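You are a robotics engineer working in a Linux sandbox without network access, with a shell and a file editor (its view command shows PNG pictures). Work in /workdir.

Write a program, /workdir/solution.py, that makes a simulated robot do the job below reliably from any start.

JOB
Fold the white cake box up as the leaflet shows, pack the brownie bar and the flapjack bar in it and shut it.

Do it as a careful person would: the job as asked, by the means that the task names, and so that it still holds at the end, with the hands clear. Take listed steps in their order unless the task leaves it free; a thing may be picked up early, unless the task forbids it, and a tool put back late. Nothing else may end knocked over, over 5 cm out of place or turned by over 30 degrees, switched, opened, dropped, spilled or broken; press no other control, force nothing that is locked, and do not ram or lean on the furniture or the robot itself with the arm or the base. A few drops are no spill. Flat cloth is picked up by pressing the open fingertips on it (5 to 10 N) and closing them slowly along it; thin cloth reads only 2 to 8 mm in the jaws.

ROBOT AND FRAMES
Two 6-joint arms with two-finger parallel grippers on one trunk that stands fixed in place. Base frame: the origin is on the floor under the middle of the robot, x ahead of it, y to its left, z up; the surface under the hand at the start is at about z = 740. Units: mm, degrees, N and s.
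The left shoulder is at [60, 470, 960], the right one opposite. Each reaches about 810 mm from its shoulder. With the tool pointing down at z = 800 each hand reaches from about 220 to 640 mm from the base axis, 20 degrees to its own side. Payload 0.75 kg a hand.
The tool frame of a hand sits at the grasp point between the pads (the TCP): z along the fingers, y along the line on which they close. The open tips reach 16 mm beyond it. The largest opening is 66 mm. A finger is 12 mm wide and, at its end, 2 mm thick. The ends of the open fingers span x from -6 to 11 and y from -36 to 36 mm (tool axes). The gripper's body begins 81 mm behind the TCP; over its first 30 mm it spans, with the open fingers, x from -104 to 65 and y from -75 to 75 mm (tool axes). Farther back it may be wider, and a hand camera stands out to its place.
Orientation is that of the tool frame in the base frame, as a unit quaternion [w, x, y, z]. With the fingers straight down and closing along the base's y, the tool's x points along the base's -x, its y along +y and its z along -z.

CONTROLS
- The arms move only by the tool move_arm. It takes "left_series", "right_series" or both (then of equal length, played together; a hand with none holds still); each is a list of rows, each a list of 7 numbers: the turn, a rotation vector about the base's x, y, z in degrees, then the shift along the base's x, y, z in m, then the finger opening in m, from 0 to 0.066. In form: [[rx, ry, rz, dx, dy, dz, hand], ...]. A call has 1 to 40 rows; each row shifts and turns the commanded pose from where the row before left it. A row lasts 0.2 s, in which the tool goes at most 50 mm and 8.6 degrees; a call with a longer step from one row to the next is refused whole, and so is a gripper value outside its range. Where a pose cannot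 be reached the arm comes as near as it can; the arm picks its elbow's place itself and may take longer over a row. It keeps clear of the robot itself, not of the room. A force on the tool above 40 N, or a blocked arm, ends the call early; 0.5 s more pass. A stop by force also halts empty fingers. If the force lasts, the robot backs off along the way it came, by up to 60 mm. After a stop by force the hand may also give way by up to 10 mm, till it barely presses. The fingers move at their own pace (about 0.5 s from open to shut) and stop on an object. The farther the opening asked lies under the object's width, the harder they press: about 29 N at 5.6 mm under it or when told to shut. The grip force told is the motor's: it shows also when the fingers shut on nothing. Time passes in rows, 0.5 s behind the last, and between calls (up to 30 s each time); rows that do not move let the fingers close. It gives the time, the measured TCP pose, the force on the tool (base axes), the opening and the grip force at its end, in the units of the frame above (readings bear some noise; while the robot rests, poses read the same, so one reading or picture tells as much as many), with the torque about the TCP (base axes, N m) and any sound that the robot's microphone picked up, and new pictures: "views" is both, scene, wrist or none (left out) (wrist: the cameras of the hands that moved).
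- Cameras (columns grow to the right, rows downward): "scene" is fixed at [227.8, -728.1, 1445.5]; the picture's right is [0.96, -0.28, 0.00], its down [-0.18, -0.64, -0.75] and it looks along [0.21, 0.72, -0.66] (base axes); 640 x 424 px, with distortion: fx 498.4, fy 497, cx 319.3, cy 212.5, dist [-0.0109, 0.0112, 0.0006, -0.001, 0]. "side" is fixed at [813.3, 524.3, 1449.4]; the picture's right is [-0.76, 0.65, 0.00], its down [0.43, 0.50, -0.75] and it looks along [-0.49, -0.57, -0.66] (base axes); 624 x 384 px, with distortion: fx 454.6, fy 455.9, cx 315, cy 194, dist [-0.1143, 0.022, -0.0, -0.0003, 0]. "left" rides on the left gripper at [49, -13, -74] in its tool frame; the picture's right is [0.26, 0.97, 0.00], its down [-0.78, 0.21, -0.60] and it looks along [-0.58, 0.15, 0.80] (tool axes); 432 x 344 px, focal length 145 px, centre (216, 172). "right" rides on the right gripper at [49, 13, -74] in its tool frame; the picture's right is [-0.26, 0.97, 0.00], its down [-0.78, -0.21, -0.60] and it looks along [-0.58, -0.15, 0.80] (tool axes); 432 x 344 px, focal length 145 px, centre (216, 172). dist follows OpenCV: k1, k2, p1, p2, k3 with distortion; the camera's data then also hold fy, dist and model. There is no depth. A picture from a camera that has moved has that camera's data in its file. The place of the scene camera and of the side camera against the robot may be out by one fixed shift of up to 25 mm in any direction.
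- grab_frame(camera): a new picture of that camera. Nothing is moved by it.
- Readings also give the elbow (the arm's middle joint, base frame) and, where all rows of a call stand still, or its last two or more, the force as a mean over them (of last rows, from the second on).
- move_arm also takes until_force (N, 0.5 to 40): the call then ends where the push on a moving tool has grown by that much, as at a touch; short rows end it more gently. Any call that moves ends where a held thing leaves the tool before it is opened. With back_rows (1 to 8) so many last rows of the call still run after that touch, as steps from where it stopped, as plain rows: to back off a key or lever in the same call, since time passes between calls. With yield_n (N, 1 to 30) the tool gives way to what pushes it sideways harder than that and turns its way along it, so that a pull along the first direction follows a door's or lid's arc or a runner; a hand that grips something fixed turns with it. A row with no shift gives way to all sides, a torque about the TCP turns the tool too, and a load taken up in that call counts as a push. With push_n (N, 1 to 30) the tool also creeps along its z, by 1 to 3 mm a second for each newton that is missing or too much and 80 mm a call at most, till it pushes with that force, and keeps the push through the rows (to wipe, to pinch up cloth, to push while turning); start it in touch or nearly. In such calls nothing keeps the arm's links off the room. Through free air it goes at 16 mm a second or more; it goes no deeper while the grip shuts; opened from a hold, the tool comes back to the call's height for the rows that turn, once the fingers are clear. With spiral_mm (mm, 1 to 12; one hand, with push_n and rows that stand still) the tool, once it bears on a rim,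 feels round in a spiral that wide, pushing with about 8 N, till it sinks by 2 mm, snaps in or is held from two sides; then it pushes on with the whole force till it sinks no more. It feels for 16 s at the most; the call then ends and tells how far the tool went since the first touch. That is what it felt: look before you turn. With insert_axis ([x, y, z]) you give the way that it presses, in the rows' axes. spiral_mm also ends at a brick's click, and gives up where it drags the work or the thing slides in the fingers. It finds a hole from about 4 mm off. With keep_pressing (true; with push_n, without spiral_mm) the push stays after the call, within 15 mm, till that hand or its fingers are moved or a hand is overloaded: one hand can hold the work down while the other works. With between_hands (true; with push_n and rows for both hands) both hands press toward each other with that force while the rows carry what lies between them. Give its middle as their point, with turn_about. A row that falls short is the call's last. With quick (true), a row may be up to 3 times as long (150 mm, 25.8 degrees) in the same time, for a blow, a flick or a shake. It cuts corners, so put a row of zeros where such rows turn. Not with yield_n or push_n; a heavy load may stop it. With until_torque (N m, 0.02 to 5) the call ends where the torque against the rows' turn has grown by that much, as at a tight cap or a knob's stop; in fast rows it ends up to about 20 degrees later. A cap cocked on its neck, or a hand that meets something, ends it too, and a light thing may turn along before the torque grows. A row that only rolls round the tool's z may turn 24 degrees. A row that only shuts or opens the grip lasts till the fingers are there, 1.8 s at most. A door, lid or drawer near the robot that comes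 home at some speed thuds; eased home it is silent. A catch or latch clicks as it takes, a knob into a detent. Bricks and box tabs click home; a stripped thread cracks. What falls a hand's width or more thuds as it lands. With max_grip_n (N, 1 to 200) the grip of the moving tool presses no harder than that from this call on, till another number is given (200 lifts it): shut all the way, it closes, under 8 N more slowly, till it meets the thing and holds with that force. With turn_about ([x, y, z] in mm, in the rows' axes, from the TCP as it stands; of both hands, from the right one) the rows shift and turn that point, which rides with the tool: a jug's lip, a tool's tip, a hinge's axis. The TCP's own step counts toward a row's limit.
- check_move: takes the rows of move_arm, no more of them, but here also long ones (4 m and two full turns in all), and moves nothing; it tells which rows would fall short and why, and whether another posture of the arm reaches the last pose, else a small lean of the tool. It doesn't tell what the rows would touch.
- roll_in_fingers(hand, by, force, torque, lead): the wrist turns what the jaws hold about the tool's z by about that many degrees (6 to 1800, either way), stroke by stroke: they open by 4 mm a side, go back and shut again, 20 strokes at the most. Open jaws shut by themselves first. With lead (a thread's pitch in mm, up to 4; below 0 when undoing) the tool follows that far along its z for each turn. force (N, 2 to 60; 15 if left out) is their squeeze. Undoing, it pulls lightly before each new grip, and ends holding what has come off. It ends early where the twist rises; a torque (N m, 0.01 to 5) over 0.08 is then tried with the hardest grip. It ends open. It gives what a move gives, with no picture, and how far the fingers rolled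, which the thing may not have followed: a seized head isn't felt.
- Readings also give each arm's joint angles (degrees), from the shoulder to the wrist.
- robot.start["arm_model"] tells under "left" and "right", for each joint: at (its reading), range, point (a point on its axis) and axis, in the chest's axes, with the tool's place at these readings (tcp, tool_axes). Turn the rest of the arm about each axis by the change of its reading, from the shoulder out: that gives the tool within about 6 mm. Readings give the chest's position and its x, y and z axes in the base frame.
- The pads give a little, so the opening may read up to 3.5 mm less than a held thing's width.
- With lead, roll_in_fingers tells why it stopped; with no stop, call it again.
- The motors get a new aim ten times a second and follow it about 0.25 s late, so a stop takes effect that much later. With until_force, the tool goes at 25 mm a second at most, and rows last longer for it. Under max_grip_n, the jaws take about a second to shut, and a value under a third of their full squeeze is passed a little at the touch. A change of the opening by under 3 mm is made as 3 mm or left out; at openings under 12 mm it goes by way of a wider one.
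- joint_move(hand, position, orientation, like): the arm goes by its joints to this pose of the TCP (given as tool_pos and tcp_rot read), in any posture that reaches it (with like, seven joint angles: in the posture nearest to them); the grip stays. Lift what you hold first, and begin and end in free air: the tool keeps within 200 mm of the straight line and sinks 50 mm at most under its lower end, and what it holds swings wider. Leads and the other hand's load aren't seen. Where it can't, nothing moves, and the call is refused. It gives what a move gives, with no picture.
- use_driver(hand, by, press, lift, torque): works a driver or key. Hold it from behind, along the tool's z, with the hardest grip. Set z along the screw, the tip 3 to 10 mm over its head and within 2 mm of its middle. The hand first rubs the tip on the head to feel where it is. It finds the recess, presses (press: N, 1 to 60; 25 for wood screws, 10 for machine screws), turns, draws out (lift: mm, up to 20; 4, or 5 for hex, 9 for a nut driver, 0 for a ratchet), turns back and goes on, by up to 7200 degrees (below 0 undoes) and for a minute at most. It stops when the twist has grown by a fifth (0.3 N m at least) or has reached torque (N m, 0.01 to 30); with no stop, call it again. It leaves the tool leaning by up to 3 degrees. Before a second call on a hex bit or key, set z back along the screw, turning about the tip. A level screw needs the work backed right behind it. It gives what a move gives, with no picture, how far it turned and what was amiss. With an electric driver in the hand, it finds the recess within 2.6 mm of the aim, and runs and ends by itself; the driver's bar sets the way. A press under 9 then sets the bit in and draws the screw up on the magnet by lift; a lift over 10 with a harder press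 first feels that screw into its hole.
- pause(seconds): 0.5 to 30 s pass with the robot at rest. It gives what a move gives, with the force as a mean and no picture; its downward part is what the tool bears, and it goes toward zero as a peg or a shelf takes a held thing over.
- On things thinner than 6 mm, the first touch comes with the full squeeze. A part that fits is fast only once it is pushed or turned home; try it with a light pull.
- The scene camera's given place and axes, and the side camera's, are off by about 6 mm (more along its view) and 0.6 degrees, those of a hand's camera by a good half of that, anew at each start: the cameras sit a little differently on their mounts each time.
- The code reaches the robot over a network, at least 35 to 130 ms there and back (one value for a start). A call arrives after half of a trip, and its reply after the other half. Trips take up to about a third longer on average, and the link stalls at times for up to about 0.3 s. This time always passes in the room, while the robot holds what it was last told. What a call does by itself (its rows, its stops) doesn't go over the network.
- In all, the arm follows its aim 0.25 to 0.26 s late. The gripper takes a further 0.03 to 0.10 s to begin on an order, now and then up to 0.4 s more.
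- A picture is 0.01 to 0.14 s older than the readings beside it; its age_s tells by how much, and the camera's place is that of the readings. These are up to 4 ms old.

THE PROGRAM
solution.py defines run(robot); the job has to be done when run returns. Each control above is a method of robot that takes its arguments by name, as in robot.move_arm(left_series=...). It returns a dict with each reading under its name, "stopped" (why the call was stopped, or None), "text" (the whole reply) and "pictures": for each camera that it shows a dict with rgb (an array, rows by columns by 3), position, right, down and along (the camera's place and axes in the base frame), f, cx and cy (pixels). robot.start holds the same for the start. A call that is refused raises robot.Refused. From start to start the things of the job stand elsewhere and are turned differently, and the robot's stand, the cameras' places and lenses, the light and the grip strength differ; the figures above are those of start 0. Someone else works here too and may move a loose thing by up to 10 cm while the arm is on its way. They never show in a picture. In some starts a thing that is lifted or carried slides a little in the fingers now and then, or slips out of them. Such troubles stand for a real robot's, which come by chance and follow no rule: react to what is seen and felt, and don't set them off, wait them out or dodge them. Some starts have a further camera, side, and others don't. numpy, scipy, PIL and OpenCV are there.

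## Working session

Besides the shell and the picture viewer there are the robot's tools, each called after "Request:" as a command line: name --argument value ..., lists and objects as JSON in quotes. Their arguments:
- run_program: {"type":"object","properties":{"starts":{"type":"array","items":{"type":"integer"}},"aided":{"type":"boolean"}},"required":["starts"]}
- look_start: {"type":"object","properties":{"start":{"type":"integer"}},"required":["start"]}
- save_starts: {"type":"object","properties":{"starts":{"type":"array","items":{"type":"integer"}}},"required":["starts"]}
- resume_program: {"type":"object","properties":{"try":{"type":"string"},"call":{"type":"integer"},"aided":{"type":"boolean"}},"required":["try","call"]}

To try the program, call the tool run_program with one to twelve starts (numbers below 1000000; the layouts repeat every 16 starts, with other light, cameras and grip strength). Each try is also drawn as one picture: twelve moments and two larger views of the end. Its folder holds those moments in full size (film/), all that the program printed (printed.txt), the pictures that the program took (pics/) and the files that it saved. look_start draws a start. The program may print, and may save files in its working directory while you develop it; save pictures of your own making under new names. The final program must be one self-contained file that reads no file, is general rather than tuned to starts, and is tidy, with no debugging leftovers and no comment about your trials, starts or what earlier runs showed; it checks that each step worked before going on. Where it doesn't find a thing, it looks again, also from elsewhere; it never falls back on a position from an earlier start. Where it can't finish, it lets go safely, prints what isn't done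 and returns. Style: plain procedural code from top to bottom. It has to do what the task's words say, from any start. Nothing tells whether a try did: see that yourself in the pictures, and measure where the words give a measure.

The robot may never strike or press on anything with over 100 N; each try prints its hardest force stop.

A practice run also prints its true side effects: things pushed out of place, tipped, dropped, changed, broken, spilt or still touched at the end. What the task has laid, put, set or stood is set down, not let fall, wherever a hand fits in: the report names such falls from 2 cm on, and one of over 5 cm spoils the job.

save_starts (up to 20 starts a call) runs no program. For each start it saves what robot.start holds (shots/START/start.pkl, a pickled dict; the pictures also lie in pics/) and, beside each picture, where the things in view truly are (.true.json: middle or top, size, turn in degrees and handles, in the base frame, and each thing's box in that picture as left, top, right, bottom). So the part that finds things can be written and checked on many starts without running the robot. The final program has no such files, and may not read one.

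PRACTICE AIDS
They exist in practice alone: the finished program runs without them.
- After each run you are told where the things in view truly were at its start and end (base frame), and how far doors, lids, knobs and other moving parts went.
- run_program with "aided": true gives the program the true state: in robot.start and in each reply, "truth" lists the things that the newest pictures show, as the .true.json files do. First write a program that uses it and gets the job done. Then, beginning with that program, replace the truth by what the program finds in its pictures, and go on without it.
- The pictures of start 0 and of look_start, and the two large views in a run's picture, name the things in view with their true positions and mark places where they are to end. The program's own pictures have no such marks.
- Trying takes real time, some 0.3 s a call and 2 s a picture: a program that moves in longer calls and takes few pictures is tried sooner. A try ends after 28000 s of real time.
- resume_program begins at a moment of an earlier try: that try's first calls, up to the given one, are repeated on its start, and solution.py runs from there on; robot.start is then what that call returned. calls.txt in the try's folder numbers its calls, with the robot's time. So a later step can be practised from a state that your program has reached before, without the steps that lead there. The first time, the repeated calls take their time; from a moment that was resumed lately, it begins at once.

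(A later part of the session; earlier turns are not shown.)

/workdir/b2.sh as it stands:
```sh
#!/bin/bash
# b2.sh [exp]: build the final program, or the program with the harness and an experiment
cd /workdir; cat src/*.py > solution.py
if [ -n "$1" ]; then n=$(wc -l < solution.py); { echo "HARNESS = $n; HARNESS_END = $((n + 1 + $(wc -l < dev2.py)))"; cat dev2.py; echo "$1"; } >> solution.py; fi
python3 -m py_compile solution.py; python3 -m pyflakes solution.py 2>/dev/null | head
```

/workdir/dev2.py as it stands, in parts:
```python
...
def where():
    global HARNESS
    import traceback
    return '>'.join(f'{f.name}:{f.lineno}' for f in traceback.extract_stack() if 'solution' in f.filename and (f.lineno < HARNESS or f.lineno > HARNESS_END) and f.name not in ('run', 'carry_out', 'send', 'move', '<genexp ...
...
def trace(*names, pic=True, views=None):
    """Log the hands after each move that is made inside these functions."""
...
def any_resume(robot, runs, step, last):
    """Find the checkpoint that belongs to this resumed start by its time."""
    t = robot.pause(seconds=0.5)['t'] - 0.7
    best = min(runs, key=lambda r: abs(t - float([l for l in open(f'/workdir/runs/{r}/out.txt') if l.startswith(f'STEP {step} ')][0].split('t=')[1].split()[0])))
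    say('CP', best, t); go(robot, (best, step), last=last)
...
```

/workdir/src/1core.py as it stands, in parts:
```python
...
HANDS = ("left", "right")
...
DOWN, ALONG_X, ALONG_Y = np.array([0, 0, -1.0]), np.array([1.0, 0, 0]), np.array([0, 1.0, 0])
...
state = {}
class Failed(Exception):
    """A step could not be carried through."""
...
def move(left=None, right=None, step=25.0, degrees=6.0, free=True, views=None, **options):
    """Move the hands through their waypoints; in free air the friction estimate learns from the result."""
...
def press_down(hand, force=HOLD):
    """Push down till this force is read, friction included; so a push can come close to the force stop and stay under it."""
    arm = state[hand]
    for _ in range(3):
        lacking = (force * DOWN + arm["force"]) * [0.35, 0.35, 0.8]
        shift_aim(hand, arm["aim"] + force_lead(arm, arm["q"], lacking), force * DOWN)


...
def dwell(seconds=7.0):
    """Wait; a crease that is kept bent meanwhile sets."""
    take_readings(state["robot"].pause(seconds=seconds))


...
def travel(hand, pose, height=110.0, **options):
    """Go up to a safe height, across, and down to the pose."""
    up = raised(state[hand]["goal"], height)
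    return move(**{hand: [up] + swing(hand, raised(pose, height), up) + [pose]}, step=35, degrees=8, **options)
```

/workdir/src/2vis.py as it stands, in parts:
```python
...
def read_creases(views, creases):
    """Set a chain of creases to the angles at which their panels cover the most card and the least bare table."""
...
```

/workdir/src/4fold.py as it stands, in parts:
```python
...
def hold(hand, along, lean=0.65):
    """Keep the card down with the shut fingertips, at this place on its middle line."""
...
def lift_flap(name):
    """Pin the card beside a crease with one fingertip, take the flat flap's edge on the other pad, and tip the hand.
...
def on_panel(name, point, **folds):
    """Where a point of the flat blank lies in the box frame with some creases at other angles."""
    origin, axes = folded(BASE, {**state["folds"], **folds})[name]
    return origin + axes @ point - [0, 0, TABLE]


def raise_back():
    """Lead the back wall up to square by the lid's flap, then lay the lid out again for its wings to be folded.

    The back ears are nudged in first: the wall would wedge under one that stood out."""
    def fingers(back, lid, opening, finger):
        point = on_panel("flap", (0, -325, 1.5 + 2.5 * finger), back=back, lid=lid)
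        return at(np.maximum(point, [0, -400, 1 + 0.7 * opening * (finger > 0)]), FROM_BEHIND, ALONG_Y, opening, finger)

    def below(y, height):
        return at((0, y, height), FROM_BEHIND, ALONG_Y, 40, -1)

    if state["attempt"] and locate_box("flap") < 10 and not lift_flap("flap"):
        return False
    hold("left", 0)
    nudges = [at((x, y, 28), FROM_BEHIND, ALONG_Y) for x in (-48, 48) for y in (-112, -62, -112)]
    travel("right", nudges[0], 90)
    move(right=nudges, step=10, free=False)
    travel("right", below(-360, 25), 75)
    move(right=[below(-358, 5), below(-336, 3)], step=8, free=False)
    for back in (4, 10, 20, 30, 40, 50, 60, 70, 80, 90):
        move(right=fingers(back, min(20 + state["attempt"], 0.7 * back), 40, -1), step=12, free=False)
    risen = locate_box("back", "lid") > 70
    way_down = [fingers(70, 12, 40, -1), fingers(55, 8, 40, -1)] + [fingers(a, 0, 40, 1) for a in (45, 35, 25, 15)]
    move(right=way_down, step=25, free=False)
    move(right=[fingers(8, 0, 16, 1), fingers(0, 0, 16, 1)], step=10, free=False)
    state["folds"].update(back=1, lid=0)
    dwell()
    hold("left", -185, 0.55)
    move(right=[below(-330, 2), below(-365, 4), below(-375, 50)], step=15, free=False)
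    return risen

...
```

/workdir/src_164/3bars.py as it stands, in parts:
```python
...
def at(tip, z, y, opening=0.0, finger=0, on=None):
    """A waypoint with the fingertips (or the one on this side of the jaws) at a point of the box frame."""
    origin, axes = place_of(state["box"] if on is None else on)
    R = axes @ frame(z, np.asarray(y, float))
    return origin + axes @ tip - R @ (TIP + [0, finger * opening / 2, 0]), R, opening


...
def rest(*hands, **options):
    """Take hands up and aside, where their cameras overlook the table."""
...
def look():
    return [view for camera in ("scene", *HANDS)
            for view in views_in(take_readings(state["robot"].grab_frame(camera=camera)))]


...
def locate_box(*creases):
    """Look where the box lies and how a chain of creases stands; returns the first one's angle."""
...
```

```bash
cd /workdir && python3 - <<'E'
p='src/4fold.py'; s=open(p).read()
s=s.replace('''def raise_back():
    """Lead the back''','''def lay_lid():
    """Push a lid that has stayed up flat again, and let its creases set so."""
    rest(*HANDS)
    slope = locate_box("back", "lid") + state["folds"]["lid"]
    if slope > 15:
        hold("left", 0)
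        arc = [at(on_panel("lid", (0, -285, 3), back=a, lid=0), (0, 0.2, -1), ALONG_X) for a in np.linspace(slope + 20, 0, 8)]
        travel("right", arc[0], 220)
        move(right=arc, step=15, free=False)
        press_down("right", 15)
        dwell()
        rest(*HANDS)
        slope = locate_box("back", "lid") + state["folds"]["lid"]
    return slope <= 15


def raise_back():
    """Lead the back''')
s=s.replace('''    if state["attempt"] and locate_box("flap") < 10 and not lift_flap("flap"):
        return False
    hold("left", 0)
''','''    if state["attempt"] and not (lay_lid() and (locate_box("flap") >= 10 or lift_flap("flap"))):
        return False
    hold("left", 0)
''')
s=s.replace('''    risen = locate_box("back", "lid") > 70
''','''    read_creases(look(), ("back", "lid"))
    risen = state["folds"]["back"] > 70
''')
open(p,'w').write(s)
E
grep -E "^STEP 2[01] " runs/170_start230/out.txt runs/163_start212/out.txt runs/163_start215/out.txt runs/170_start1030/out.txt| cut -c1-90
cat > exp.py <<'E'
def run(robot):
    plain = G['read_creases']; n = [0]
    def rc(v, c):
        plain(v, c)
        if where().split('>')[-1].startswith('raise_back') and not n[0]:
            n[0] = 1; raise Failed('injected')
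    G['read_creases'] = rc
    trace('lay_lid')
    any_resume(robot, ['170_start230', '163_start212', '163_start215', '170_start1030'], 21, 26)
E
./b2.sh "$(cat exp.py)"
```

```text
runs/170_start230/out.txt:STEP 20 lift_flap LW ok call 426 t=842 cpu=0 peak 29 r lift_flap
runs/170_start230/out.txt:STEP 21 lift_flap LF ok call 439 t=863 cpu=0 peak 35 r lift_flap
runs/163_start212/out.txt:STEP 20 lift_flap LW ok call 419 t=809 cpu=1 peak 30 r lift_flap
runs/163_start212/out.txt:STEP 21 lift_flap LF ok call 436 t=835 cpu=0 peak 27 r lift_flap
runs/163_start215/out.txt:STEP 20 lift_flap LW ok call 401 t=804 cpu=0 peak 25 r lift_flap
runs/163_start215/out.txt:STEP 21 lift_flap LF ok call 414 t=827 cpu=0 peak 28 r lift_flap
runs/170_start1030/out.txt:STEP 20 lift_flap LW ok call 469 t=882 cpu=1 peak 31 r lift_fla
runs/170_start1030/out.txt:STEP 21 lift_flap LF ok call 482 t=904 cpu=0 peak 31 r lift_fla
```

Request:
resume_program --try "170_start1030" --call 482 --aided true

```text
start 1030: the program ran to its end; ended at 1130 s after 116 calls; force stops 1, the hardest at 40 N; side effects: none; picture: runs/171_start1030/film.png
truly, at the start (base frame, mm): white cake box middle [420.0, -283.0, 741.0], turned 141.0 degrees; brownie bar middle [363.0, 2.0, 749.0], turned -87.0 degrees; white cake box inside top [419.0, -285.0, 743.0], turned 141.0 degrees; flapjack bar middle [526.0, -28.0, 749.0], turned 71.0 degrees; leaflet middle [505.0, -550.0, 873.0], turned -132.0 degrees; white cake box left side middle [504.0, -351.0, 741.0], turned to -0.0 degrees (shut 90.0, open 0.0); white cake box left back ear middle [434.0, -439.0, 741.0], turned to 0.0 degrees (shut 90.0, open 0.0); white cake box back wall middle [349.0, -372.0, 741.0], turned to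 -0.0 degrees (shut 90.0, open 0.0); white cake box left front ear middle [574.0, -263.0, 741.0], turned to -0.0 degrees (shut 90.0, open 0.0); white cake box left lid wing middle [355.0, -520.0, 741.0], turned to 0.0 degrees (shut 90.0, open 0.0); white cake box front wall middle [491.0, -195.0, 741.0], turned to -0.0 degrees (shut 90.0, open 0.0); white cake box lid middle [281.0, -456.0, 741.0], turned to 0.0 degrees (shut 90.0, open 0.0); white cake box right side middle [335.0, -216.0, 741.0], turned to -0.0 degrees (shut 90.0, open 0.0); white cake box right back ear middle [265.0, -304.0, 741.0], turned to 0.0 degrees (shut 90.0, open 0.0); white cake box right front ear middle [406.0, -128.0, 741.0], turned to -0.0 degrees (shut 90.0, open 0.0); white cake box wall top middle [509.0, -172.0, 741.0], turned to -0.0 degrees (shut 90.0, open 0.0)
truly, at the end (base frame, mm): white cake box middle [411.0, 98.0, 741.0], turned -180.0 degrees; brownie bar middle [535.0, 235.0, 749.0], turned -121.0 degrees; white cake box inside top [411.0, 97.0, 743.0], turned -180.0 degrees; flapjack bar middle [573.0, 70.0, 749.0], turned 88.0 degrees; white cake box wall top middle [411.0, 182.0, 795.0], turned to 89.8 degrees (shut 90.0, open 0.0); white cake box right front ear middle [358.0, 182.0, 768.0], turned to 89.6 degrees (shut 90.0, open 0.0); white cake box front wall middle [411.0, 185.0, 768.0], turned to 89.5 degrees (shut 90.0, open 0.0); white cake box inner wall middle [411.0, 178.0, 768.0], turned to 89.4 degrees (shut 90.0, open 0.0); white cake box lid flap middle [411.0, -123.0, 920.0], turned to 68.9 degrees (shut 90.0, open 0.0); white cake box left front ear middle [463.0, 182.0, 768.0], turned to 89.6 degrees (shut 90.0, open 0.0); leaflet middle [505.0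, -550.0, 873.0], turned -132.0 degrees; white cake box right side middle [329.0, 98.0, 768.0], turned to 89.8 degrees (shut 90.0, open 0.0); white cake box right lid wing middle [336.0, -67.0, 855.0], turned to 94.6 degrees (shut 90.0, open 0.0); white cake box lid middle [411.0, -81.0, 839.0], turned to 8.6 degrees (shut 90.0, open 0.0); white cake box left side middle [492.0, 99.0, 768.0], turned to 89.8 degrees (shut 90.0, open 0.0); white cake box left lid wing middle [488.0, -67.0, 855.0], turned to 91.3 degrees (shut 90.0, open 0.0)
truly, parts that move: white cake box left side turns from 90 (shut) to 0 (open) degrees: -0 at the start, -0 to 148.5 on the way, 89.8 at the end; white cake box left back ear turns from 90 (shut) to 0 (open) degrees: 0 at the start, -34.8 to 156.9 on the way, 92.4 at the end; white cake box back wall turns from 90 (shut) to 0 (open) degrees: -0 at the start, -1.9 to 90.6 on the way, 41.2 at the end; white cake box left front ear turns from 90 (shut) to 0 (open) degrees: -0 at the start, -34.8 to 148.6 on the way, 89.6 at the end; white cake box left lid wing turns from 90 (shut) to 0 (open) degrees: 0 at the start, 0 to 153.3 on the way, 91.3 at the end; white cake box front wall turns from 90 (shut) to 0 (open) degrees: -0 at the start, -0.1 to 90.8 on the way, 89.5 at the end; white cake box lid turns from 90 (shut) to 0 (open) degrees: 0 at the start, -0.8 to 22.4 on the way, 8.6 at the end; white cake box right side turns from 90 (shut) to 0 (open) degrees: -0 at the start, -0 to 156.2 on the way, 89.8 at the end
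```

```bash
cd /workdir && cut -c1-190 $(ls -d runs/* | tail -1)/out.txt
```

```text
CP 170_start1030 904.70
  #486 located [409.2 102.7  -1. ] dbox [-0.2 -3.7  0. ] bare 0.000 | RS=90 LS=90 RFE=90 LFE=90 RBE=83 LBE=77 FW=90 WT=92 IW=87 LF=17
  #518 located [410.3 101.9  -1.2] dbox [ 0.7 -3.9 -0.8] bare 0.000 | RBE=95 LBE=92 RW=12 LW=14 LF=19
STEP 22 raise_back ok call 525 t=985 cpu=2 peak 34 l raise_back:1427 | 
  #528 located [410.9 102.4  -1.3] dbox [-0.9 -4.4 -0.7] bare 0.000 RW 9/12 | 
  #538 located [406.9 106.    0.4] dbox [ 0.1 -6.  -0.4] bare 0.007 RW 99/95 | RW=95
STEP 23 fold_flap RW ok call 539 t=1015 cpu=1 peak 30 l fold_flap:1155>fold_over:1129 | 
  #542 located [406.8 105.7   0.4] dbox [ 0.2 -5.7 -0.4] bare 0.000 LW 10/14 | 
  #552 located [407.7 106.8   0.3] dbox [-0.7 -5.8 -0.3] bare 0.000 LW 95/91 | LW=91
STEP 24 fold_flap LW ok call 553 t=1040 cpu=1 peak 27 l fold_flap:1155>fold_over:1134>dwell:303 | 
  #556 located [407.5 106.5   0.3] dbox [-0.5 -5.5 -0.3] bare 0.000 LF 15/19 | 
  #566 located [408.  105.1   0.1] dbox [-1.  -4.1 -0.1] bare 0.000 LF 70/69 | LF=69
STEP 25 fold_flap LF ok call 567 t=1068 cpu=1 peak 27 l fold_flap:1150>fold_over:1129 | 
  #573 located [406.2 104.7   0.4] dbox [ 0.8 -3.7 -0.4] bare 0.000 BW 2/-0 LID -2/1 | 
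  #578 located [406.4 105.    0.2] dbox [ 0.6 -4.  -0.2] bare 0.000 | 
  #583 grip take_front:1326 8.70 20.80
  #596 located [409.6 101.4   0.5] dbox [ 1.4 -3.4 -0.5] bare 0.000 BW 42/-0 LID 7/9 | WT=90 IW=89 LID=9
STEP 26 stand_lid ok call 597 t=1128 cpu=2 peak 20 r stand_lid:1447 | 
END RS=90 LS=90 RFE=90 LFE=90 RBE=95 LBE=92 FW=90 WT=90 IW=89 BW=-0 LID=9 RW=95 LW=91 LF=69 [124. 137.   9.] [162. -28.   9.]
```

```bash
cd /workdir && sed -i "s/where().split('>')\[-1\].startswith('raise_back')/'raise_back' in where() and 'locate_box' not in where()/; s/21, 26)/21, 23)/" exp.py && ./b2.sh "$(cat exp.py)"
```

```text
(no output)
```

Request:
resume_program --try "170_start1030" --call 482 --aided true

```text
start 1030: the program ran to its end; ended at 1137 s after 128 calls; force stops 0; side effects: cake box lid is still touched; picture: runs/172_start1030/film.png
truly, at the start (base frame, mm): white cake box middle [420.0, -283.0, 741.0], turned 141.0 degrees; brownie bar middle [363.0, 2.0, 749.0], turned -87.0 degrees; white cake box inside top [419.0, -285.0, 743.0], turned 141.0 degrees; flapjack bar middle [526.0, -28.0, 749.0], turned 71.0 degrees; leaflet middle [505.0, -550.0, 873.0], turned -132.0 degrees; white cake box left side middle [504.0, -351.0, 741.0], turned to -0.0 degrees (shut 90.0, open 0.0); white cake box left back ear middle [434.0, -439.0, 741.0], turned to 0.0 degrees (shut 90.0, open 0.0); white cake box back wall middle [349.0, -372.0, 741.0], turned to -0.0 degrees (shut 90.0, open 0.0); white cake box left front ear middle [574.0, -263.0, 741.0], turned to -0.0 degrees (shut 90.0, open 0.0); white cake box left lid wing middle [355.0, -520.0, 741.0], turned to 0.0 degrees (shut 90.0, open 0.0); white cake box front wall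 middle [491.0, -195.0, 741.0], turned to -0.0 degrees (shut 90.0, open 0.0); white cake box lid middle [281.0, -456.0, 741.0], turned to 0.0 degrees (shut 90.0, open 0.0); white cake box right side middle [335.0, -216.0, 741.0], turned to -0.0 degrees (shut 90.0, open 0.0); white cake box right back ear middle [265.0, -304.0, 741.0], turned to 0.0 degrees (shut 90.0, open 0.0); white cake box right front ear middle [406.0, -128.0, 741.0], turned to -0.0 degrees (shut 90.0, open 0.0); white cake box wall top middle [509.0, -172.0, 741.0], turned to -0.0 degrees (shut 90.0, open 0.0)
truly, at the end (base frame, mm): white cake box middle [412.0, 96.0, 742.0], turned 179.0 degrees; brownie bar middle [535.0, 235.0, 749.0], turned -121.0 degrees; white cake box inside top [412.0, 94.0, 743.0], turned 179.0 degrees; flapjack bar middle [573.0, 70.0, 749.0], turned 88.0 degrees; white cake box lid middle [408.0, -125.0, 741.0], turned to 0.1 degrees (shut 90.0, open 0.0); white cake box back wall middle [410.0, -17.0, 742.0], turned to 0.1 degrees (shut 90.0, open 0.0); white cake box right lid wing middle [333.0, -127.0, 762.0], turned to 94.6 degrees (shut 90.0, open 0.0); white cake box left back ear middle [463.0, 13.0, 768.0], turned to 92.5 degrees (shut 90.0, open 0.0); white cake box left lid wing middle [505.0, -130.0, 746.0], turned to 13.6 degrees (shut 90.0, open 0.0); white cake box right back ear middle [358.0, 16.0, 768.0], turned to 94.7 degrees (shut 90.0, open 0.0); white cake box lid flap middle [406.0, -227.0, 749.0], turned to 19.2 degrees (shut 90.0, open 0.0); white cake box left side middle [493.0, 95.0, 769.0], turned to 89.8 degrees (shut 90.0, open 0.0); white cake box right side middle [330.0, 97.0, 769.0], turned to 89.8 degrees (shut 90.0, open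 0.0); white cake box inner wall middle [413.0, 176.0, 769.0], turned to 87.5 degrees (shut 90.0, open 0.0); white cake box wall top middle [413.0, 179.0, 795.0], turned to 91.7 degrees (shut 90.0, open 0.0); leaflet middle [505.0, -550.0, 873.0], turned -132.0 degrees
truly, parts that move: white cake box left side turns from 90 (shut) to 0 (open) degrees: -0 at the start, -0 to 89.8 on the way, 89.8 at the end; white cake box left back ear turns from 90 (shut) to 0 (open) degrees: 0 at the start, 0 to 92.5 on the way, 92.5 at the end; white cake box back wall turns from 90 (shut) to 0 (open) degrees: -0 at the start, -0 to 90.6 on the way, 0.1 at the end; white cake box left front ear turns from 90 (shut) to 0 (open) degrees: -0 at the start, -0 to -0 on the way, -0 at the end; white cake box left lid wing turns from 90 (shut) to 0 (open) degrees: 0 at the start, 0 to 13.6 on the way, 13.6 at the end; white cake box front wall turns from 90 (shut) to 0 (open) degrees: -0 at the start, -0 to 89.5 on the way, 89.5 at the end; white cake box lid turns from 90 (shut) to 0 (open) degrees: 0 at the start, 0 to 19.3 on the way, 0.1 at the end; white cake box right side turns from 90 (shut) to 0 (open) degrees: -0 at the start, -0 to 89.8 on the way, 89.8 at the end
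```

```bash
cd /workdir && cut -c1-190 $(ls -d runs/* | tail -1)/out.txt
```

```text
CP 170_start1030 904.70
  #486 located [409.1 102.7  -1. ] dbox [-0.1 -3.7  0. ] bare 0.000 | RS=90 LS=90 RBE=83 LBE=77 FW=90 WT=92 IW=87 RW=12 LW=14 LF=17
  PRINT Cut short in logged: injected
  #512 grip back_off:1558 0.00 22.90
  SEARCH [409.1 102.7  -1. ] -> [417.1  86.7  -7. ]
  RETRY raise_back 1
  #521 located [410.7 101.1  -0.8] dbox [ 1.3 -4.1 -0.2] bare 0.000 BW 35/36 LID 5/4 | RBE=95 LBE=92 BW=36 LID=4 LF=21
  #525 located [411.7 100.9  -1.1] dbox [ 0.3 -3.9  0.1] bare 0.000 | 
  #527 hold:1049 L tip=[ 1.5 -1.6 18.2] miss=[ 1.5 -1.6  2.2] F=[  9.  -7. -10.] w=0 g=23.6 dbox [ 0.3 -3.9  0.1] 
  #530 hold:1051 L tip=[ 1.1 -3.1  6.1] miss=[ 1.1 -3.1  4.1] F=[-11.   7.   9.] w=0 g=23.4 dbox [ 1.3 -4.9  0.1] 
  #536 lay_lid:1390 R tip=[   0.7 -283.7    4.1] miss=[0.7 1.3 1.1] F=[1. 1. 8.] w=0 g=23.8 dbox [ 1.3 -4.9 -0.9] BW=0 LID=-0
  #548 located [412.3  99.2  -1. ] dbox [ 0.7 -3.2 -1. ] bare 0.000 BW -0/0 LID 2/1 | 
  #551 located [412.6  99.1  -1.1] dbox [ 0.4 -3.1 -0.9] bare 0.000 LF 18/21 | 
  #555 located [412.7  99.2  -1.1] dbox [ 0.3 -3.2 -0.9] bare 0.000 | 
  #587 located [414.7  97.9  -1.9] dbox [-0.7 -3.9 -0.1] bare 0.000 | LF=19
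STEP 22 raise_back ok call 595 t=1107 cpu=7 peak 28 r raise_back:1418 | 
  #598 located [414.4  99.5  -2. ] dbox [-0.4 -4.5 -0. ] bare 0.000 RW 9/12 | 
  #608 located [410.8 102.   -0.6] dbox [ 1.2 -6.  -0.4] bare 0.000 RW 102/95 | RW=95
STEP 23 fold_flap RW ok call 609 t=1136 cpu=1 peak 27 l fold_flap:1155>fold_over:1131 | 
END RS=90 LS=90 RBE=95 LBE=92 FW=90 WT=92 IW=88 BW=0 LID=0 RW=95 LW=14 LF=19 [121. 141.   9.] [161. -23.   9.]
```

```bash
cd /workdir && awk 'length>125 {print FILENAME": "FNR}' src/*.py; python3 - <<'E'
p='/workdir/src/4fold.py'; s=open(p).read()
s=s.replace('''        arc = [at(on_panel("lid", (0, -285, 3), back=a, lid=0), (0, 0.2, -1), ALONG_X) for a in np.linspace(slope + 20, 0, 8)]
''','''        arc = [at(on_panel("lid", (0, -285, 3), back=angle, lid=0), (0, 0.2, -1), ALONG_X)
               for angle in np.linspace(slope + 20, 0, 8)]
''')
open(p,'w').write(s)
E
./b2.sh 'def run(robot): go(robot)'
```

```text
src/4fold.py: 357
```

Request:
run_program --starts '[236,237,238,239,240,241,242,243,244,245,246,247]' --aided true

```text
start 236: the program ran to its end; ended at 1235 s after 628 calls; force stops 0; side effects: none; picture: runs/173_start236/film.png
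truly, at the start (base frame, mm): white cake box middle [343.0, -166.0, 741.0], turned 160.0 degrees; brownie bar middle [322.0, 100.0, 749.0], turned -9.0 degrees; white cake box inside top [343.0, -167.0, 743.0], turned 160.0 degrees; flapjack bar middle [525.0, 177.0, 749.0], turned 114.0 degrees; white cake box inner wall middle [402.0, -3.0, 741.0], turned to -0.0 degrees (shut 90.0, open 0.0); white cake box right front ear middle [280.0, -23.0, 741.0], turned to -0.0 degrees (shut 90.0, open 0.0); white cake box wall top middle [392.0, -31.0, 741.0], turned to -0.0 degrees (shut 90.0, open 0.0); white cake box back wall middle [304.0, -272.0, 741.0], turned to -0.0 degrees (shut 90.0, open 0.0); white cake box front wall middle [382.0, -59.0, 741.0], turned to -0.0 degrees (shut 90.0, open 0.0); white cake box left back ear middle [406.0, -308.0, 741.0], turned to 0.0 degrees (shut 90.0, open 0.0); white cake box left side middle [445.0, -203.0, 741.0], turned to -0.0 degrees (shut 90.0, open 0.0); white cake box right back ear middle [203.0, -234.0, 741.0], turned to 0.0 degrees (shut 90.0, open 0.0); white cake box lid middle [267.0, -373.0, 741.0], turned to 0.0 degrees (shut 90.0, open 0.0); white cake box right side middle [241.0, -129.0, 741.0], turned to -0.0 degrees (shut 90.0, open 0.0); white cake box left lid wing middle [358.0, -410.0, 741.0], turned to 0.0 degrees (shut 90.0, open 0.0); white cake box left front ear middle [483.0, -97.0, 741.0], turned to -0.0 degrees (shut 90.0, open 0.0)
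truly, at the end (base frame, mm): white cake box middle [406.0, 112.0, 741.0], turned 179.0 degrees; brownie bar middle [404.0, 134.0, 752.0], turned 89.0 degrees; white cake box inside top [406.0, 110.0, 743.0], turned 179.0 degrees; flapjack bar middle [403.0, 73.0, 752.0], turned 89.0 degrees; white cake box wall top middle [408.0, 195.0, 795.0], turned to 89.8 degrees (shut 90.0, open 0.0); white cake box right front ear middle [356.0, 197.0, 768.0], turned to 89.6 degrees (shut 90.0, open 0.0); white cake box front wall middle [408.0, 199.0, 768.0], turned to 89.5 degrees (shut 90.0, open 0.0); white cake box lid flap middle [408.0, 187.0, 774.0], turned to 88.0 degrees (shut 90.0, open 0.0); white cake box inner wall middle [408.0, 192.0, 768.0], turned to 89.4 degrees (shut 90.0, open 0.0); white cake box left front ear middle [461.0, 194.0, 768.0], turned to 89.6 degrees (shut 90.0, open 0.0); white cake box lid middle [406.0, 105.0, 795.0], turned to 91.7 degrees (shut 90.0, open 0.0); white cake box right lid wing middle [331.0, 111.0, 774.0], turned to 95.8 degrees (shut 90.0, open 0.0); white cake box right side middle [325.0, 114.0, 768.0], turned to 89.8 degrees (shut 90.0, open 0.0); white cake box left lid wing middle [481.0, 107.0, 775.0], turned to 96.0 degrees (shut 90.0, open 0.0); white cake box left side middle [488.0, 110.0, 768.0], turned to 89.7 degrees (shut 90.0, open 0.0); white cake box right back ear middle [352.0, 32.0, 768.0], turned to 92.7 degrees (shut 90.0, open 0.0)
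truly, parts that move: white cake box inner wall turns from 90 (shut) to 0 (open) degrees: -0 at the start, -0 to 127.7 on the way, 89.4 at the end; white cake box right front ear turns from 90 (shut) to 0 (open) degrees: -0 at the start, -61.1 to 150.1 on the way, 89.6 at the end; white cake box wall top turns from 90 (shut) to 0 (open) degrees: -0 at the start, -0.1 to 95 on the way, 89.8 at the end; white cake box back wall turns from 90 (shut) to 0 (open) degrees: -0 at the start, -1.4 to 90.6 on the way, 87.9 at the end; white cake box front wall turns from 90 (shut) to 0 (open) degrees: -0 at the start, -0.1 to 90.6 on the way, 89.5 at the end; white cake box left back ear turns from 90 (shut) to 0 (open) degrees: 0 at the start, -43.2 to 157.8 on the way, 92.7 at the end; white cake box left side turns from 90 (shut) to 0 (open) degrees: -0 at the start, -0 to 150.6 on the way, 89.7 at the end; white cake box right back ear turns from 90 (shut) to 0 (open) degrees: 0 at the start, -61 to 158.9 on the way, 92.7 at the end

start 237: the program ran to its end; ended at 1131 s after 597 calls; force stops 0; side effects: none; picture: runs/173_start237/film.png
truly, at the start (base frame, mm): white cake box middle [364.0, -102.0, 742.0], turned 156.0 degrees; brownie bar middle [355.0, 180.0, 749.0], turned 138.0 degrees; white cake box inside top [363.0, -104.0, 743.0], turned 156.0 degrees; flapjack bar middle [493.0, 163.0, 749.0], turned 89.0 degrees; white cake box inner wall middle [433.0, 56.0, 742.0], turned to 0.0 degrees (shut 90.0, open 0.0); white cake box wall top middle [421.0, 29.0, 742.0], turned to 0.0 degrees (shut 90.0, open 0.0); white cake box right front ear middle [310.0, 44.0, 742.0], turned to -0.0 degrees (shut 90.0, open 0.0); white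 cake box front wall middle [409.0, 2.0, 742.0], turned to -0.0 degrees (shut 90.0, open 0.0); white cake box left front ear middle [508.0, -42.0, 742.0], turned to 0.0 degrees (shut 90.0, open 0.0); white cake box right side middle [264.0, -59.0, 742.0], turned to 0.0 degrees (shut 90.0, open 0.0); white cake box back wall middle [318.0, -206.0, 742.0], turned to -0.0 degrees (shut 90.0, open 0.0); white cake box right back ear middle [220.0, -162.0, 742.0], turned to 0.0 degrees (shut 90.0, open 0.0); white cake box left back ear middle [418.0, -249.0, 742.0], turned to 0.0 degrees (shut 90.0, open 0.0); white cake box left side middle [463.0, -146.0, 742.0], turned to -0.0 degrees (shut 90.0, open 0.0); white cake box lid middle [275.0, -305.0, 741.0], turned to 0.0 degrees (shut 90.0, open 0.0); white cake box right lid wing middle [184.0, -269.0, 742.0], turned to 0.0 degrees (shut 90.0, open 0.0)
truly, at the end (base frame, mm): white cake box middle [390.0, 109.0, 741.0], turned 179.0 degrees; brownie bar middle [392.0, 131.0, 752.0], turned 90.0 degrees; flapjack bar middle [391.0, 68.0, 752.0], turned 90.0 degrees; white cake box wall top middle [391.0, 193.0, 794.0], turned to 91.4 degrees (shut 90.0, open 0.0); white cake box front wall middle [391.0, 196.0, 768.0], turned to 89.5 degrees (shut 90.0, open 0.0); white cake box inner wall middle [391.0, 189.0, 768.0], turned to 88.5 degrees (shut 90.0, open 0.0); white cake box lid flap middle [391.0, 185.0, 772.0], turned to 86.8 degrees (shut 90.0, open 0.0); white cake box left front ear middle [443.0, 192.0, 767.0], turned to 89.6 degrees (shut 90.0, open 0.0); white cake box lid middle [390.0, 102.0, 794.0], turned to 92.3 degrees (shut 90.0, open 0.0); white cake box right lid wing middle [315.0, 107.0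, 774.0], turned to 94.6 degrees (shut 90.0, open 0.0); white cake box right side middle [309.0, 110.0, 768.0], turned to 89.8 degrees (shut 90.0, open 0.0); white cake box left lid wing middle [465.0, 105.0, 774.0], turned to 96.6 degrees (shut 90.0, open 0.0); white cake box left side middle [471.0, 108.0, 768.0], turned to 91.2 degrees (shut 90.0, open 0.0); white cake box back wall middle [389.0, 22.0, 768.0], turned to 87.7 degrees (shut 90.0, open 0.0); white cake box left back ear middle [441.0, 26.0, 767.0], turned to 91.7 degrees (shut 90.0, open 0.0); leaflet middle [666.0, -144.0, 873.0], turned -79.0 degrees
truly, parts that move: white cake box inner wall turns from 90 (shut) to 0 (open) degrees: 0 at the start, 0 to 132.1 on the way, 88.5 at the end; white cake box wall top turns from 90 (shut) to 0 (open) degrees: 0 at the start, -0.2 to 95 on the way, 91.4 at the end; white cake box right front ear turns from 90 (shut) to 0 (open) degrees: -0 at the start, -63.6 to 150.3 on the way, 89.6 at the end; white cake box front wall turns from 90 (shut) to 0 (open) degrees: -0 at the start, -0.1 to 90.6 on the way, 89.5 at the end; white cake box left front ear turns from 90 (shut) to 0 (open) degrees: 0 at the start, -73.3 to 150.4 on the way, 89.6 at the end; white cake box right side turns from 90 (shut) to 0 (open) degrees: 0 at the start, 0 to 156.3 on the way, 89.8 at the end; white cake box back wall turns from 90 (shut) to 0 (open) degrees: -0 at the start, -1.7 to 90.6 on the way, 87.7 at the end; white cake box right back ear turns from 90 (shut) to 0 (open) degrees: 0 at the start, -63.6 to 158.4 on the way, 91 at the end

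start 238: the program ran to its end; ended at 1181 s after 615 calls; force stops 0; side effects: none; picture: runs/173_start238/film.png
truly, at the start (base frame, mm): white cake box middle [395.0, -107.0, 741.0], turned 160.0 degrees; brownie bar middle [366.0, 159.0, 749.0], turned 84.0 degrees; white cake box inside top [395.0, -108.0, 743.0], turned 160.0 degrees; flapjack bar middle [521.0, 205.0, 749.0], turned -58.0 degrees; white cake box back wall middle [356.0, -213.0, 741.0], turned to -0.0 degrees (shut 90.0, open 0.0); white cake box right back ear middle [255.0, -175.0, 741.0], turned to 0.0 degrees (shut 90.0, open 0.0); white cake box right side middle [294.0, -69.0, 741.0], turned to -0.0 degrees (shut 90.0, open 0.0); white cake box right front ear middle [333.0, 36.0, 741.0], turned to -0.0 degrees (shut 90.0, open 0.0); white cake box left back ear middle [458.0, -250.0, 741.0], turned to 0.0 degrees (shut 90.0, open 0.0); white cake box left side middle [497.0, -144.0, 741.0], turned to -0.0 degrees (shut 90.0, open 0.0); white cake box lid middle [319.0, -314.0, 741.0], turned to 0.0 degrees (shut 90.0, open 0.0); white cake box right lid wing middle [226.0, -283.0, 741.0], turned to 0.0 degrees (shut 90.0, open 0.0); white cake box front wall middle [435.0, 0.0, 741.0], turned to -0.0 degrees (shut 90.0, open 0.0); white cake box inner wall middle [455.0, 55.0, 741.0], turned to -0.0 degrees (shut 90.0, open 0.0); white cake box wall top middle [445.0, 28.0, 741.0], turned to -0.0 degrees (shut 90.0, open 0.0); white cake box left lid wing middle [409.0, -351.0, 741.0], turned to 0.0 degrees (shut 90.0, open 0.0)
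truly, at the end (base frame, mm): white cake box middle [397.0, 109.0, 741.0], turned 179.0 degrees; brownie bar middle [395.0, 129.0, 752.0], turned 89.0 degrees; white cake box inside top [397.0, 107.0, 743.0], turned 179.0 degrees; flapjack bar middle [395.0, 68.0, 752.0], turned -91.0 degrees; white cake box wall top middle [399.0, 193.0, 794.0], turned to 93.0 degrees (shut 90.0, open 0.0); white cake box right front ear middle [347.0, 194.0, 768.0], turned to 89.6 degrees (shut 90.0, open 0.0); white cake box front wall middle [399.0, 196.0, 768.0], turned to 89.5 degrees (shut 90.0, open 0.0); white cake box lid flap middle [399.0, 185.0, 774.0], turned to 88.2 degrees (shut 90.0, open 0.0); white cake box inner wall middle [399.0, 189.0, 768.0], turned to 86.2 degrees (shut 90.0, open 0.0); white cake box left front ear middle [451.0, 191.0, 768.0], turned to 89.6 degrees (shut 90.0, open 0.0); white cake box lid middle [397.0, 102.0, 795.0], turned to 91.5 degrees (shut 90.0, open 0.0); white cake box right lid wing middle [321.0, 108.0, 775.0], turned to 93.7 degrees (shut 90.0, open 0.0); white cake box right side middle [315.0, 111.0, 768.0], turned to 89.9 degrees (shut 90.0, open 0.0); white cake box left lid wing middle [472.0, 104.0, 775.0], turned to 94.2 degrees (shut 90.0, open 0.0); white cake box left side middle [478.0, 107.0, 768.0], turned to 89.9 degrees (shut 90.0, open 0.0); white cake box right back ear middle [343.0, 29.0, 768.0], turned to 92.8 degrees (shut 90.0, open 0.0)
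truly, parts that move: white cake box back wall turns from 90 (shut) to 0 (open) degrees: -0 at the start, -1.7 to 90.5 on the way, 87.9 at the end; white cake box right back ear turns from 90 (shut) to 0 (open) degrees: 0 at the start, -57.6 to 158.6 on the way, 92.8 at the end; white cake box right side turns from 90 (shut) to 0 (open) degrees: -0 at the start, -0 to 154.5 on the way, 89.9 at the end; white cake box right front ear turns from 90 (shut) to 0 (open) degrees: -0 at the start, -57.7 to 150.8 on the way, 89.6 at the end; white cake box left back ear turns from 90 (shut) to 0 (open) degrees: 0 at the start, -61.7 to 158.1 on the way, 91.1 at the end; white cake box left side turns from 90 (shut) to 0 (open) degrees: -0 at the start, -0 to 155.9 on the way, 89.9 at the end; white cake box lid turns from 90 (shut) to 0 (open) degrees: 0 at the start, -0.6 to 91.5 on the way, 91.5 at the end; white cake box right lid wing turns from 90 (shut) to 0 (open) degrees: 0 at the start, 0 to 157.7 on the way, 93.7 at the end

start 239: the program ran to its end; ended at 1127 s after 581 calls; force stops 0; side effects: none; picture: runs/173_start239/film.png
truly, at the start (base frame, mm): white cake box middle [448.0, -91.0, 741.0], turned -178.0 degrees; brownie bar middle [321.0, 173.0, 749.0], turned -9.0 degrees; white cake box inside top [448.0, -93.0, 743.0], turned -178.0 degrees; flapjack bar middle [585.0, 151.0, 749.0], turned -30.0 degrees; white cake box right side middle [340.0, -95.0, 741.0], turned to -0.0 degrees (shut 90.0, open 0.0); white cake box right back ear middle [344.0, -208.0, 741.0], turned to 0.0 degrees (shut 90.0, open 0.0); white cake box right front ear middle [336.0, 17.0, 741.0], turned to -0.0 degrees (shut 90.0, open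 0.0); white cake box back wall middle [452.0, -205.0, 741.0], turned to -0.0 degrees (shut 90.0, open 0.0); white cake box front wall middle [444.0, 22.0, 741.0], turned to -0.0 degrees (shut 90.0, open 0.0); white cake box right lid wing middle [359.0, -319.0, 741.0], turned to 0.0 degrees (shut 90.0, open 0.0); white cake box wall top middle [443.0, 52.0, 741.0], turned to -0.0 degrees (shut 90.0, open 0.0); white cake box lid middle [456.0, -313.0, 741.0], turned to 0.0 degrees (shut 90.0, open 0.0); white cake box left side middle [556.0, -88.0, 741.0], turned to -0.0 degrees (shut 90.0, open 0.0); white cake box inner wall middle [442.0, 81.0, 741.0], turned to -0.0 degrees (shut 90.0, open 0.0); white cake box left back ear middle [560.0, -200.0, 741.0], turned to 0.0 degrees (shut 90.0, open 0.0); white cake box left front ear middle [552.0, 25.0, 741.0], turned to -0.0 degrees (shut 90.0, open 0.0)
truly, at the end (base frame, mm): white cake box middle [389.0, 107.0, 741.0], turned -180.0 degrees; brownie bar middle [389.0, 127.0, 752.0], turned 91.0 degrees; white cake box inside top [389.0, 105.0, 743.0], turned -180.0 degrees; white cake box wall top middle [388.0, 191.0, 794.0], turned to 92.6 degrees (shut 90.0, open 0.0); white cake box right front ear middle [336.0, 190.0, 767.0], turned to 89.6 degrees (shut 90.0, open 0.0); white cake box front wall middle [388.0, 194.0, 768.0], turned to 89.5 degrees (shut 90.0, open 0.0); white cake box lid flap middle [388.0, 182.0, 774.0], turned to 88.0 degrees (shut 90.0, open 0.0); white cake box inner wall middle [388.0, 187.0, 768.0], turned to 86.6 degrees (shut 90.0, open 0.0); white cake box lid middle [389.0, 100.0, 795.0], turned to 91.7 degrees (shut 90.0, open 0.0); white cake box right lid wing middle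 [314.0, 103.0, 775.0], turned to 96.2 degrees (shut 90.0, open 0.0); white cake box right side middle [308.0, 107.0, 768.0], turned to 91.3 degrees (shut 90.0, open 0.0); white cake box left lid wing middle [464.0, 104.0, 775.0], turned to 95.5 degrees (shut 90.0, open 0.0); white cake box left side middle [469.0, 108.0, 768.0], turned to 91.4 degrees (shut 90.0, open 0.0); white cake box right back ear middle [337.0, 25.0, 767.0], turned to 92.3 degrees (shut 90.0, open 0.0); white cake box back wall middle [389.0, 20.0, 768.0], turned to 87.8 degrees (shut 90.0, open 0.0); white cake box left back ear middle [441.0, 26.0, 767.0], turned to 92.4 degrees (shut 90.0, open 0.0)
truly, parts that move: white cake box right side turns from 90 (shut) to 0 (open) degrees: -0 at the start, -0 to 156.6 on the way, 91.3 at the end; white cake box right back ear turns from 90 (shut) to 0 (open) degrees: 0 at the start, -64.4 to 156.7 on the way, 92.3 at the end; white cake box right front ear turns from 90 (shut) to 0 (open) degrees: -0 at the start, -64.4 to 148.9 on the way, 89.6 at the end; white cake box back wall turns from 90 (shut) to 0 (open) degrees: -0 at the start, -1.7 to 90.6 on the way, 87.8 at the end; white cake box front wall turns from 90 (shut) to 0 (open) degrees: -0 at the start, -0.1 to 90.5 on the way, 89.5 at the end; white cake box right lid wing turns from 90 (shut) to 0 (open) degrees: 0 at the start, 0 to 161.8 on the way, 96.2 at the end; white cake box wall top turns from 90 (shut) to 0 (open) degrees: -0 at the start, -0.1 to 97.8 on the way, 92.6 at the end; white cake box lid turns from 90 (shut) to 0 (open) degrees: 0 at the start, -0.6 to 91.7 on the way, 91.7 at the end

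start 240: the program ran to its end; ended at 1155 s after 608 calls; force stops 0; side effects: none; picture: runs/173_start240/film.png
truly, at the start (base frame, mm): white cake box middle [415.0, -59.0, 741.0], turned -161.0 degrees; brownie bar middle [340.0, 301.0, 749.0], turned -92.0 degrees; white cake box inside top [415.0, -60.0, 743.0], turned -161.0 degrees; flapjack bar middle [527.0, 154.0, 749.0], turned -102.0 degrees; white cake box right side middle [312.0, -94.0, 741.0], turned to -0.0 degrees (shut 90.0, open 0.0); white cake box right front ear middle [276.0, 13.0, 741.0], turned to -0.0 degrees (shut 90.0, open 0.0); white cake box inner wall middle [358.0, 105.0, 741.0], turned to -0.0 degrees (shut 90.0, open 0.0); white cake box wall top middle [368.0, 77.0, 741.0], turned to -0.0 degrees (shut 90.0, open 0.0); white cake box right back ear middle [349.0, -200.0, 741.0], turned to 0.0 degrees (shut 90.0, open 0.0); white cake box front wall middle [378.0, 49.0, 741.0], turned to -0.0 degrees (shut 90.0, open 0.0); white cake box back wall middle [452.0, -166.0, 741.0], turned to -0.0 degrees (shut 90.0, open 0.0); white cake box left front ear middle [480.0, 83.0, 741.0], turned to -0.0 degrees (shut 90.0, open 0.0); white cake box left side middle [517.0, -23.0, 741.0], turned to -0.0 degrees (shut 90.0, open 0.0); white cake box right lid wing middle [396.0, -303.0, 741.0], turned to 0.0 degrees (shut 90.0, open 0.0); white cake box left back ear middle [553.0, -130.0, 741.0], turned to 0.0 degrees (shut 90.0, open 0.0); white cake box lid middle [487.0, -268.0, 741.0], turned to 0.0 degrees (shut 90.0, open 0.0)
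truly, at the end (base frame, mm): white cake box middle [399.0, 109.0, 741.0], turned 180.0 degrees; brownie bar middle [399.0, 130.0, 752.0], turned -90.0 degrees; white cake box inside top [399.0, 107.0, 743.0], turned 180.0 degrees; flapjack bar middle [396.0, 68.0, 752.0], turned -91.0 degrees; white cake box wall top middle [399.0, 192.0, 794.0], turned to 90.8 degrees (shut 90.0, open 0.0); white cake box right front ear middle [347.0, 192.0, 768.0], turned to 89.6 degrees (shut 90.0, open 0.0); white cake box front wall middle [399.0, 195.0, 768.0], turned to 89.5 degrees (shut 90.0, open 0.0); white cake box inner wall middle [399.0, 188.0, 768.0], turned to 88.4 degrees (shut 90.0, open 0.0); white cake box lid flap middle [399.0, 184.0, 772.0], turned to 87.3 degrees (shut 90.0, open 0.0); white cake box left front ear middle [450.0, 192.0, 767.0], turned to 89.6 degrees (shut 90.0, open 0.0); white cake box lid middle [399.0, 102.0, 794.0], turned to 92.4 degrees (shut 90.0, open 0.0); white cake box right lid wing middle [323.0, 105.0, 774.0], turned to 95.3 degrees (shut 90.0, open 0.0); white cake box right side middle [317.0, 109.0, 768.0], turned to 89.9 degrees (shut 90.0, open 0.0); white cake box left lid wing middle [473.0, 105.0, 774.0], turned to 96.7 degrees (shut 90.0, open 0.0); white cake box left side middle [479.0, 108.0, 768.0], turned to 91.4 degrees (shut 90.0, open 0.0); white cake box right back ear middle [346.0, 26.0, 768.0], turned to 90.1 degrees (shut 90.0, open 0.0)
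truly, parts that move: white cake box right side turns from 90 (shut) to 0 (open) degrees: -0 at the start, -0 to 154.6 on the way, 89.9 at the end; white cake box right front ear turns from 90 (shut) to 0 (open) degrees: -0 at the start, -58.1 to 149.2 on the way, 89.6 at the end; white cake box inner wall turns from 90 (shut) to 0 (open) degrees: -0 at the start, -0 to 111.3 on the way, 88.4 at the end; white cake box wall top turns from 90 (shut) to 0 (open) degrees: -0 at the start, -0.1 to 97.4 on the way, 90.8 at the end; white cake box right back ear turns from 90 (shut) to 0 (open) degrees: 0 at the start, -58.1 to 158 on the way, 90.1 at the end; white cake box front wall turns from 90 (shut) to 0 (open) degrees: -0 at the start, -0.1 to 90.5 on the way, 89.5 at the end; white cake box back wall turns from 90 (shut) to 0 (open) degrees: -0 at the start, -1.7 to 90.6 on the way, 87.7 at the end; white cake box left front ear turns from 90 (shut) to 0 (open) degrees: -0 at the start, -71.3 to 154.6 on the way, 89.6 at the end

start 241: the program ran to its end; ended at 1195 s after 610 calls; force stops 0; side effects: none; picture: runs/173_start241/film.png
truly, at the start (base frame, mm): white cake box middle [371.0, -75.0, 741.0], turned -154.0 degrees; brownie bar middle [486.0, 333.0, 749.0], turned 47.0 degrees; white cake box inside top [372.0, -77.0, 743.0], turned -154.0 degrees; flapjack bar middle [413.0, 185.0, 749.0], turned 79.0 degrees; white cake box right side middle [274.0, -122.0, 741.0], turned to -0.0 degrees (shut 90.0, open 0.0); white cake box front wall middle [322.0, 27.0, 741.0], turned to -0.0 degrees (shut 90.0, open 0.0); white cake box back wall middle [420.0, -177.0, 741.0], turned to -0.0 degrees (shut 90.0, open 0.0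); white cake box right front ear middle [225.0, -21.0, 741.0], turned to -0.0 degrees (shut 90.0, open 0.0); white cake box left side middle [468.0, -28.0, 741.0], turned to -0.0 degrees (shut 90.0, open 0.0); white cake box wall top middle [309.0, 54.0, 741.0], turned to -0.0 degrees (shut 90.0, open 0.0); white cake box right back ear middle [323.0, -224.0, 741.0], turned to 0.0 degrees (shut 90.0, open 0.0); white cake box inner wall middle [296.0, 80.0, 741.0], turned to -0.0 degrees (shut 90.0, open 0.0); white cake box left front ear middle [419.0, 73.0, 741.0], turned to -0.0 degrees (shut 90.0, open 0.0); white cake box left back ear middle [517.0, -129.0, 741.0], turned to 0.0 degrees (shut 90.0, open 0.0); white cake box lid middle [468.0, -274.0, 741.0], turned to 0.0 degrees (shut 90.0, open 0.0); white cake box right lid wing middle [381.0, -320.0, 741.0], turned to 0.0 degrees (shut 90.0, open 0.0)
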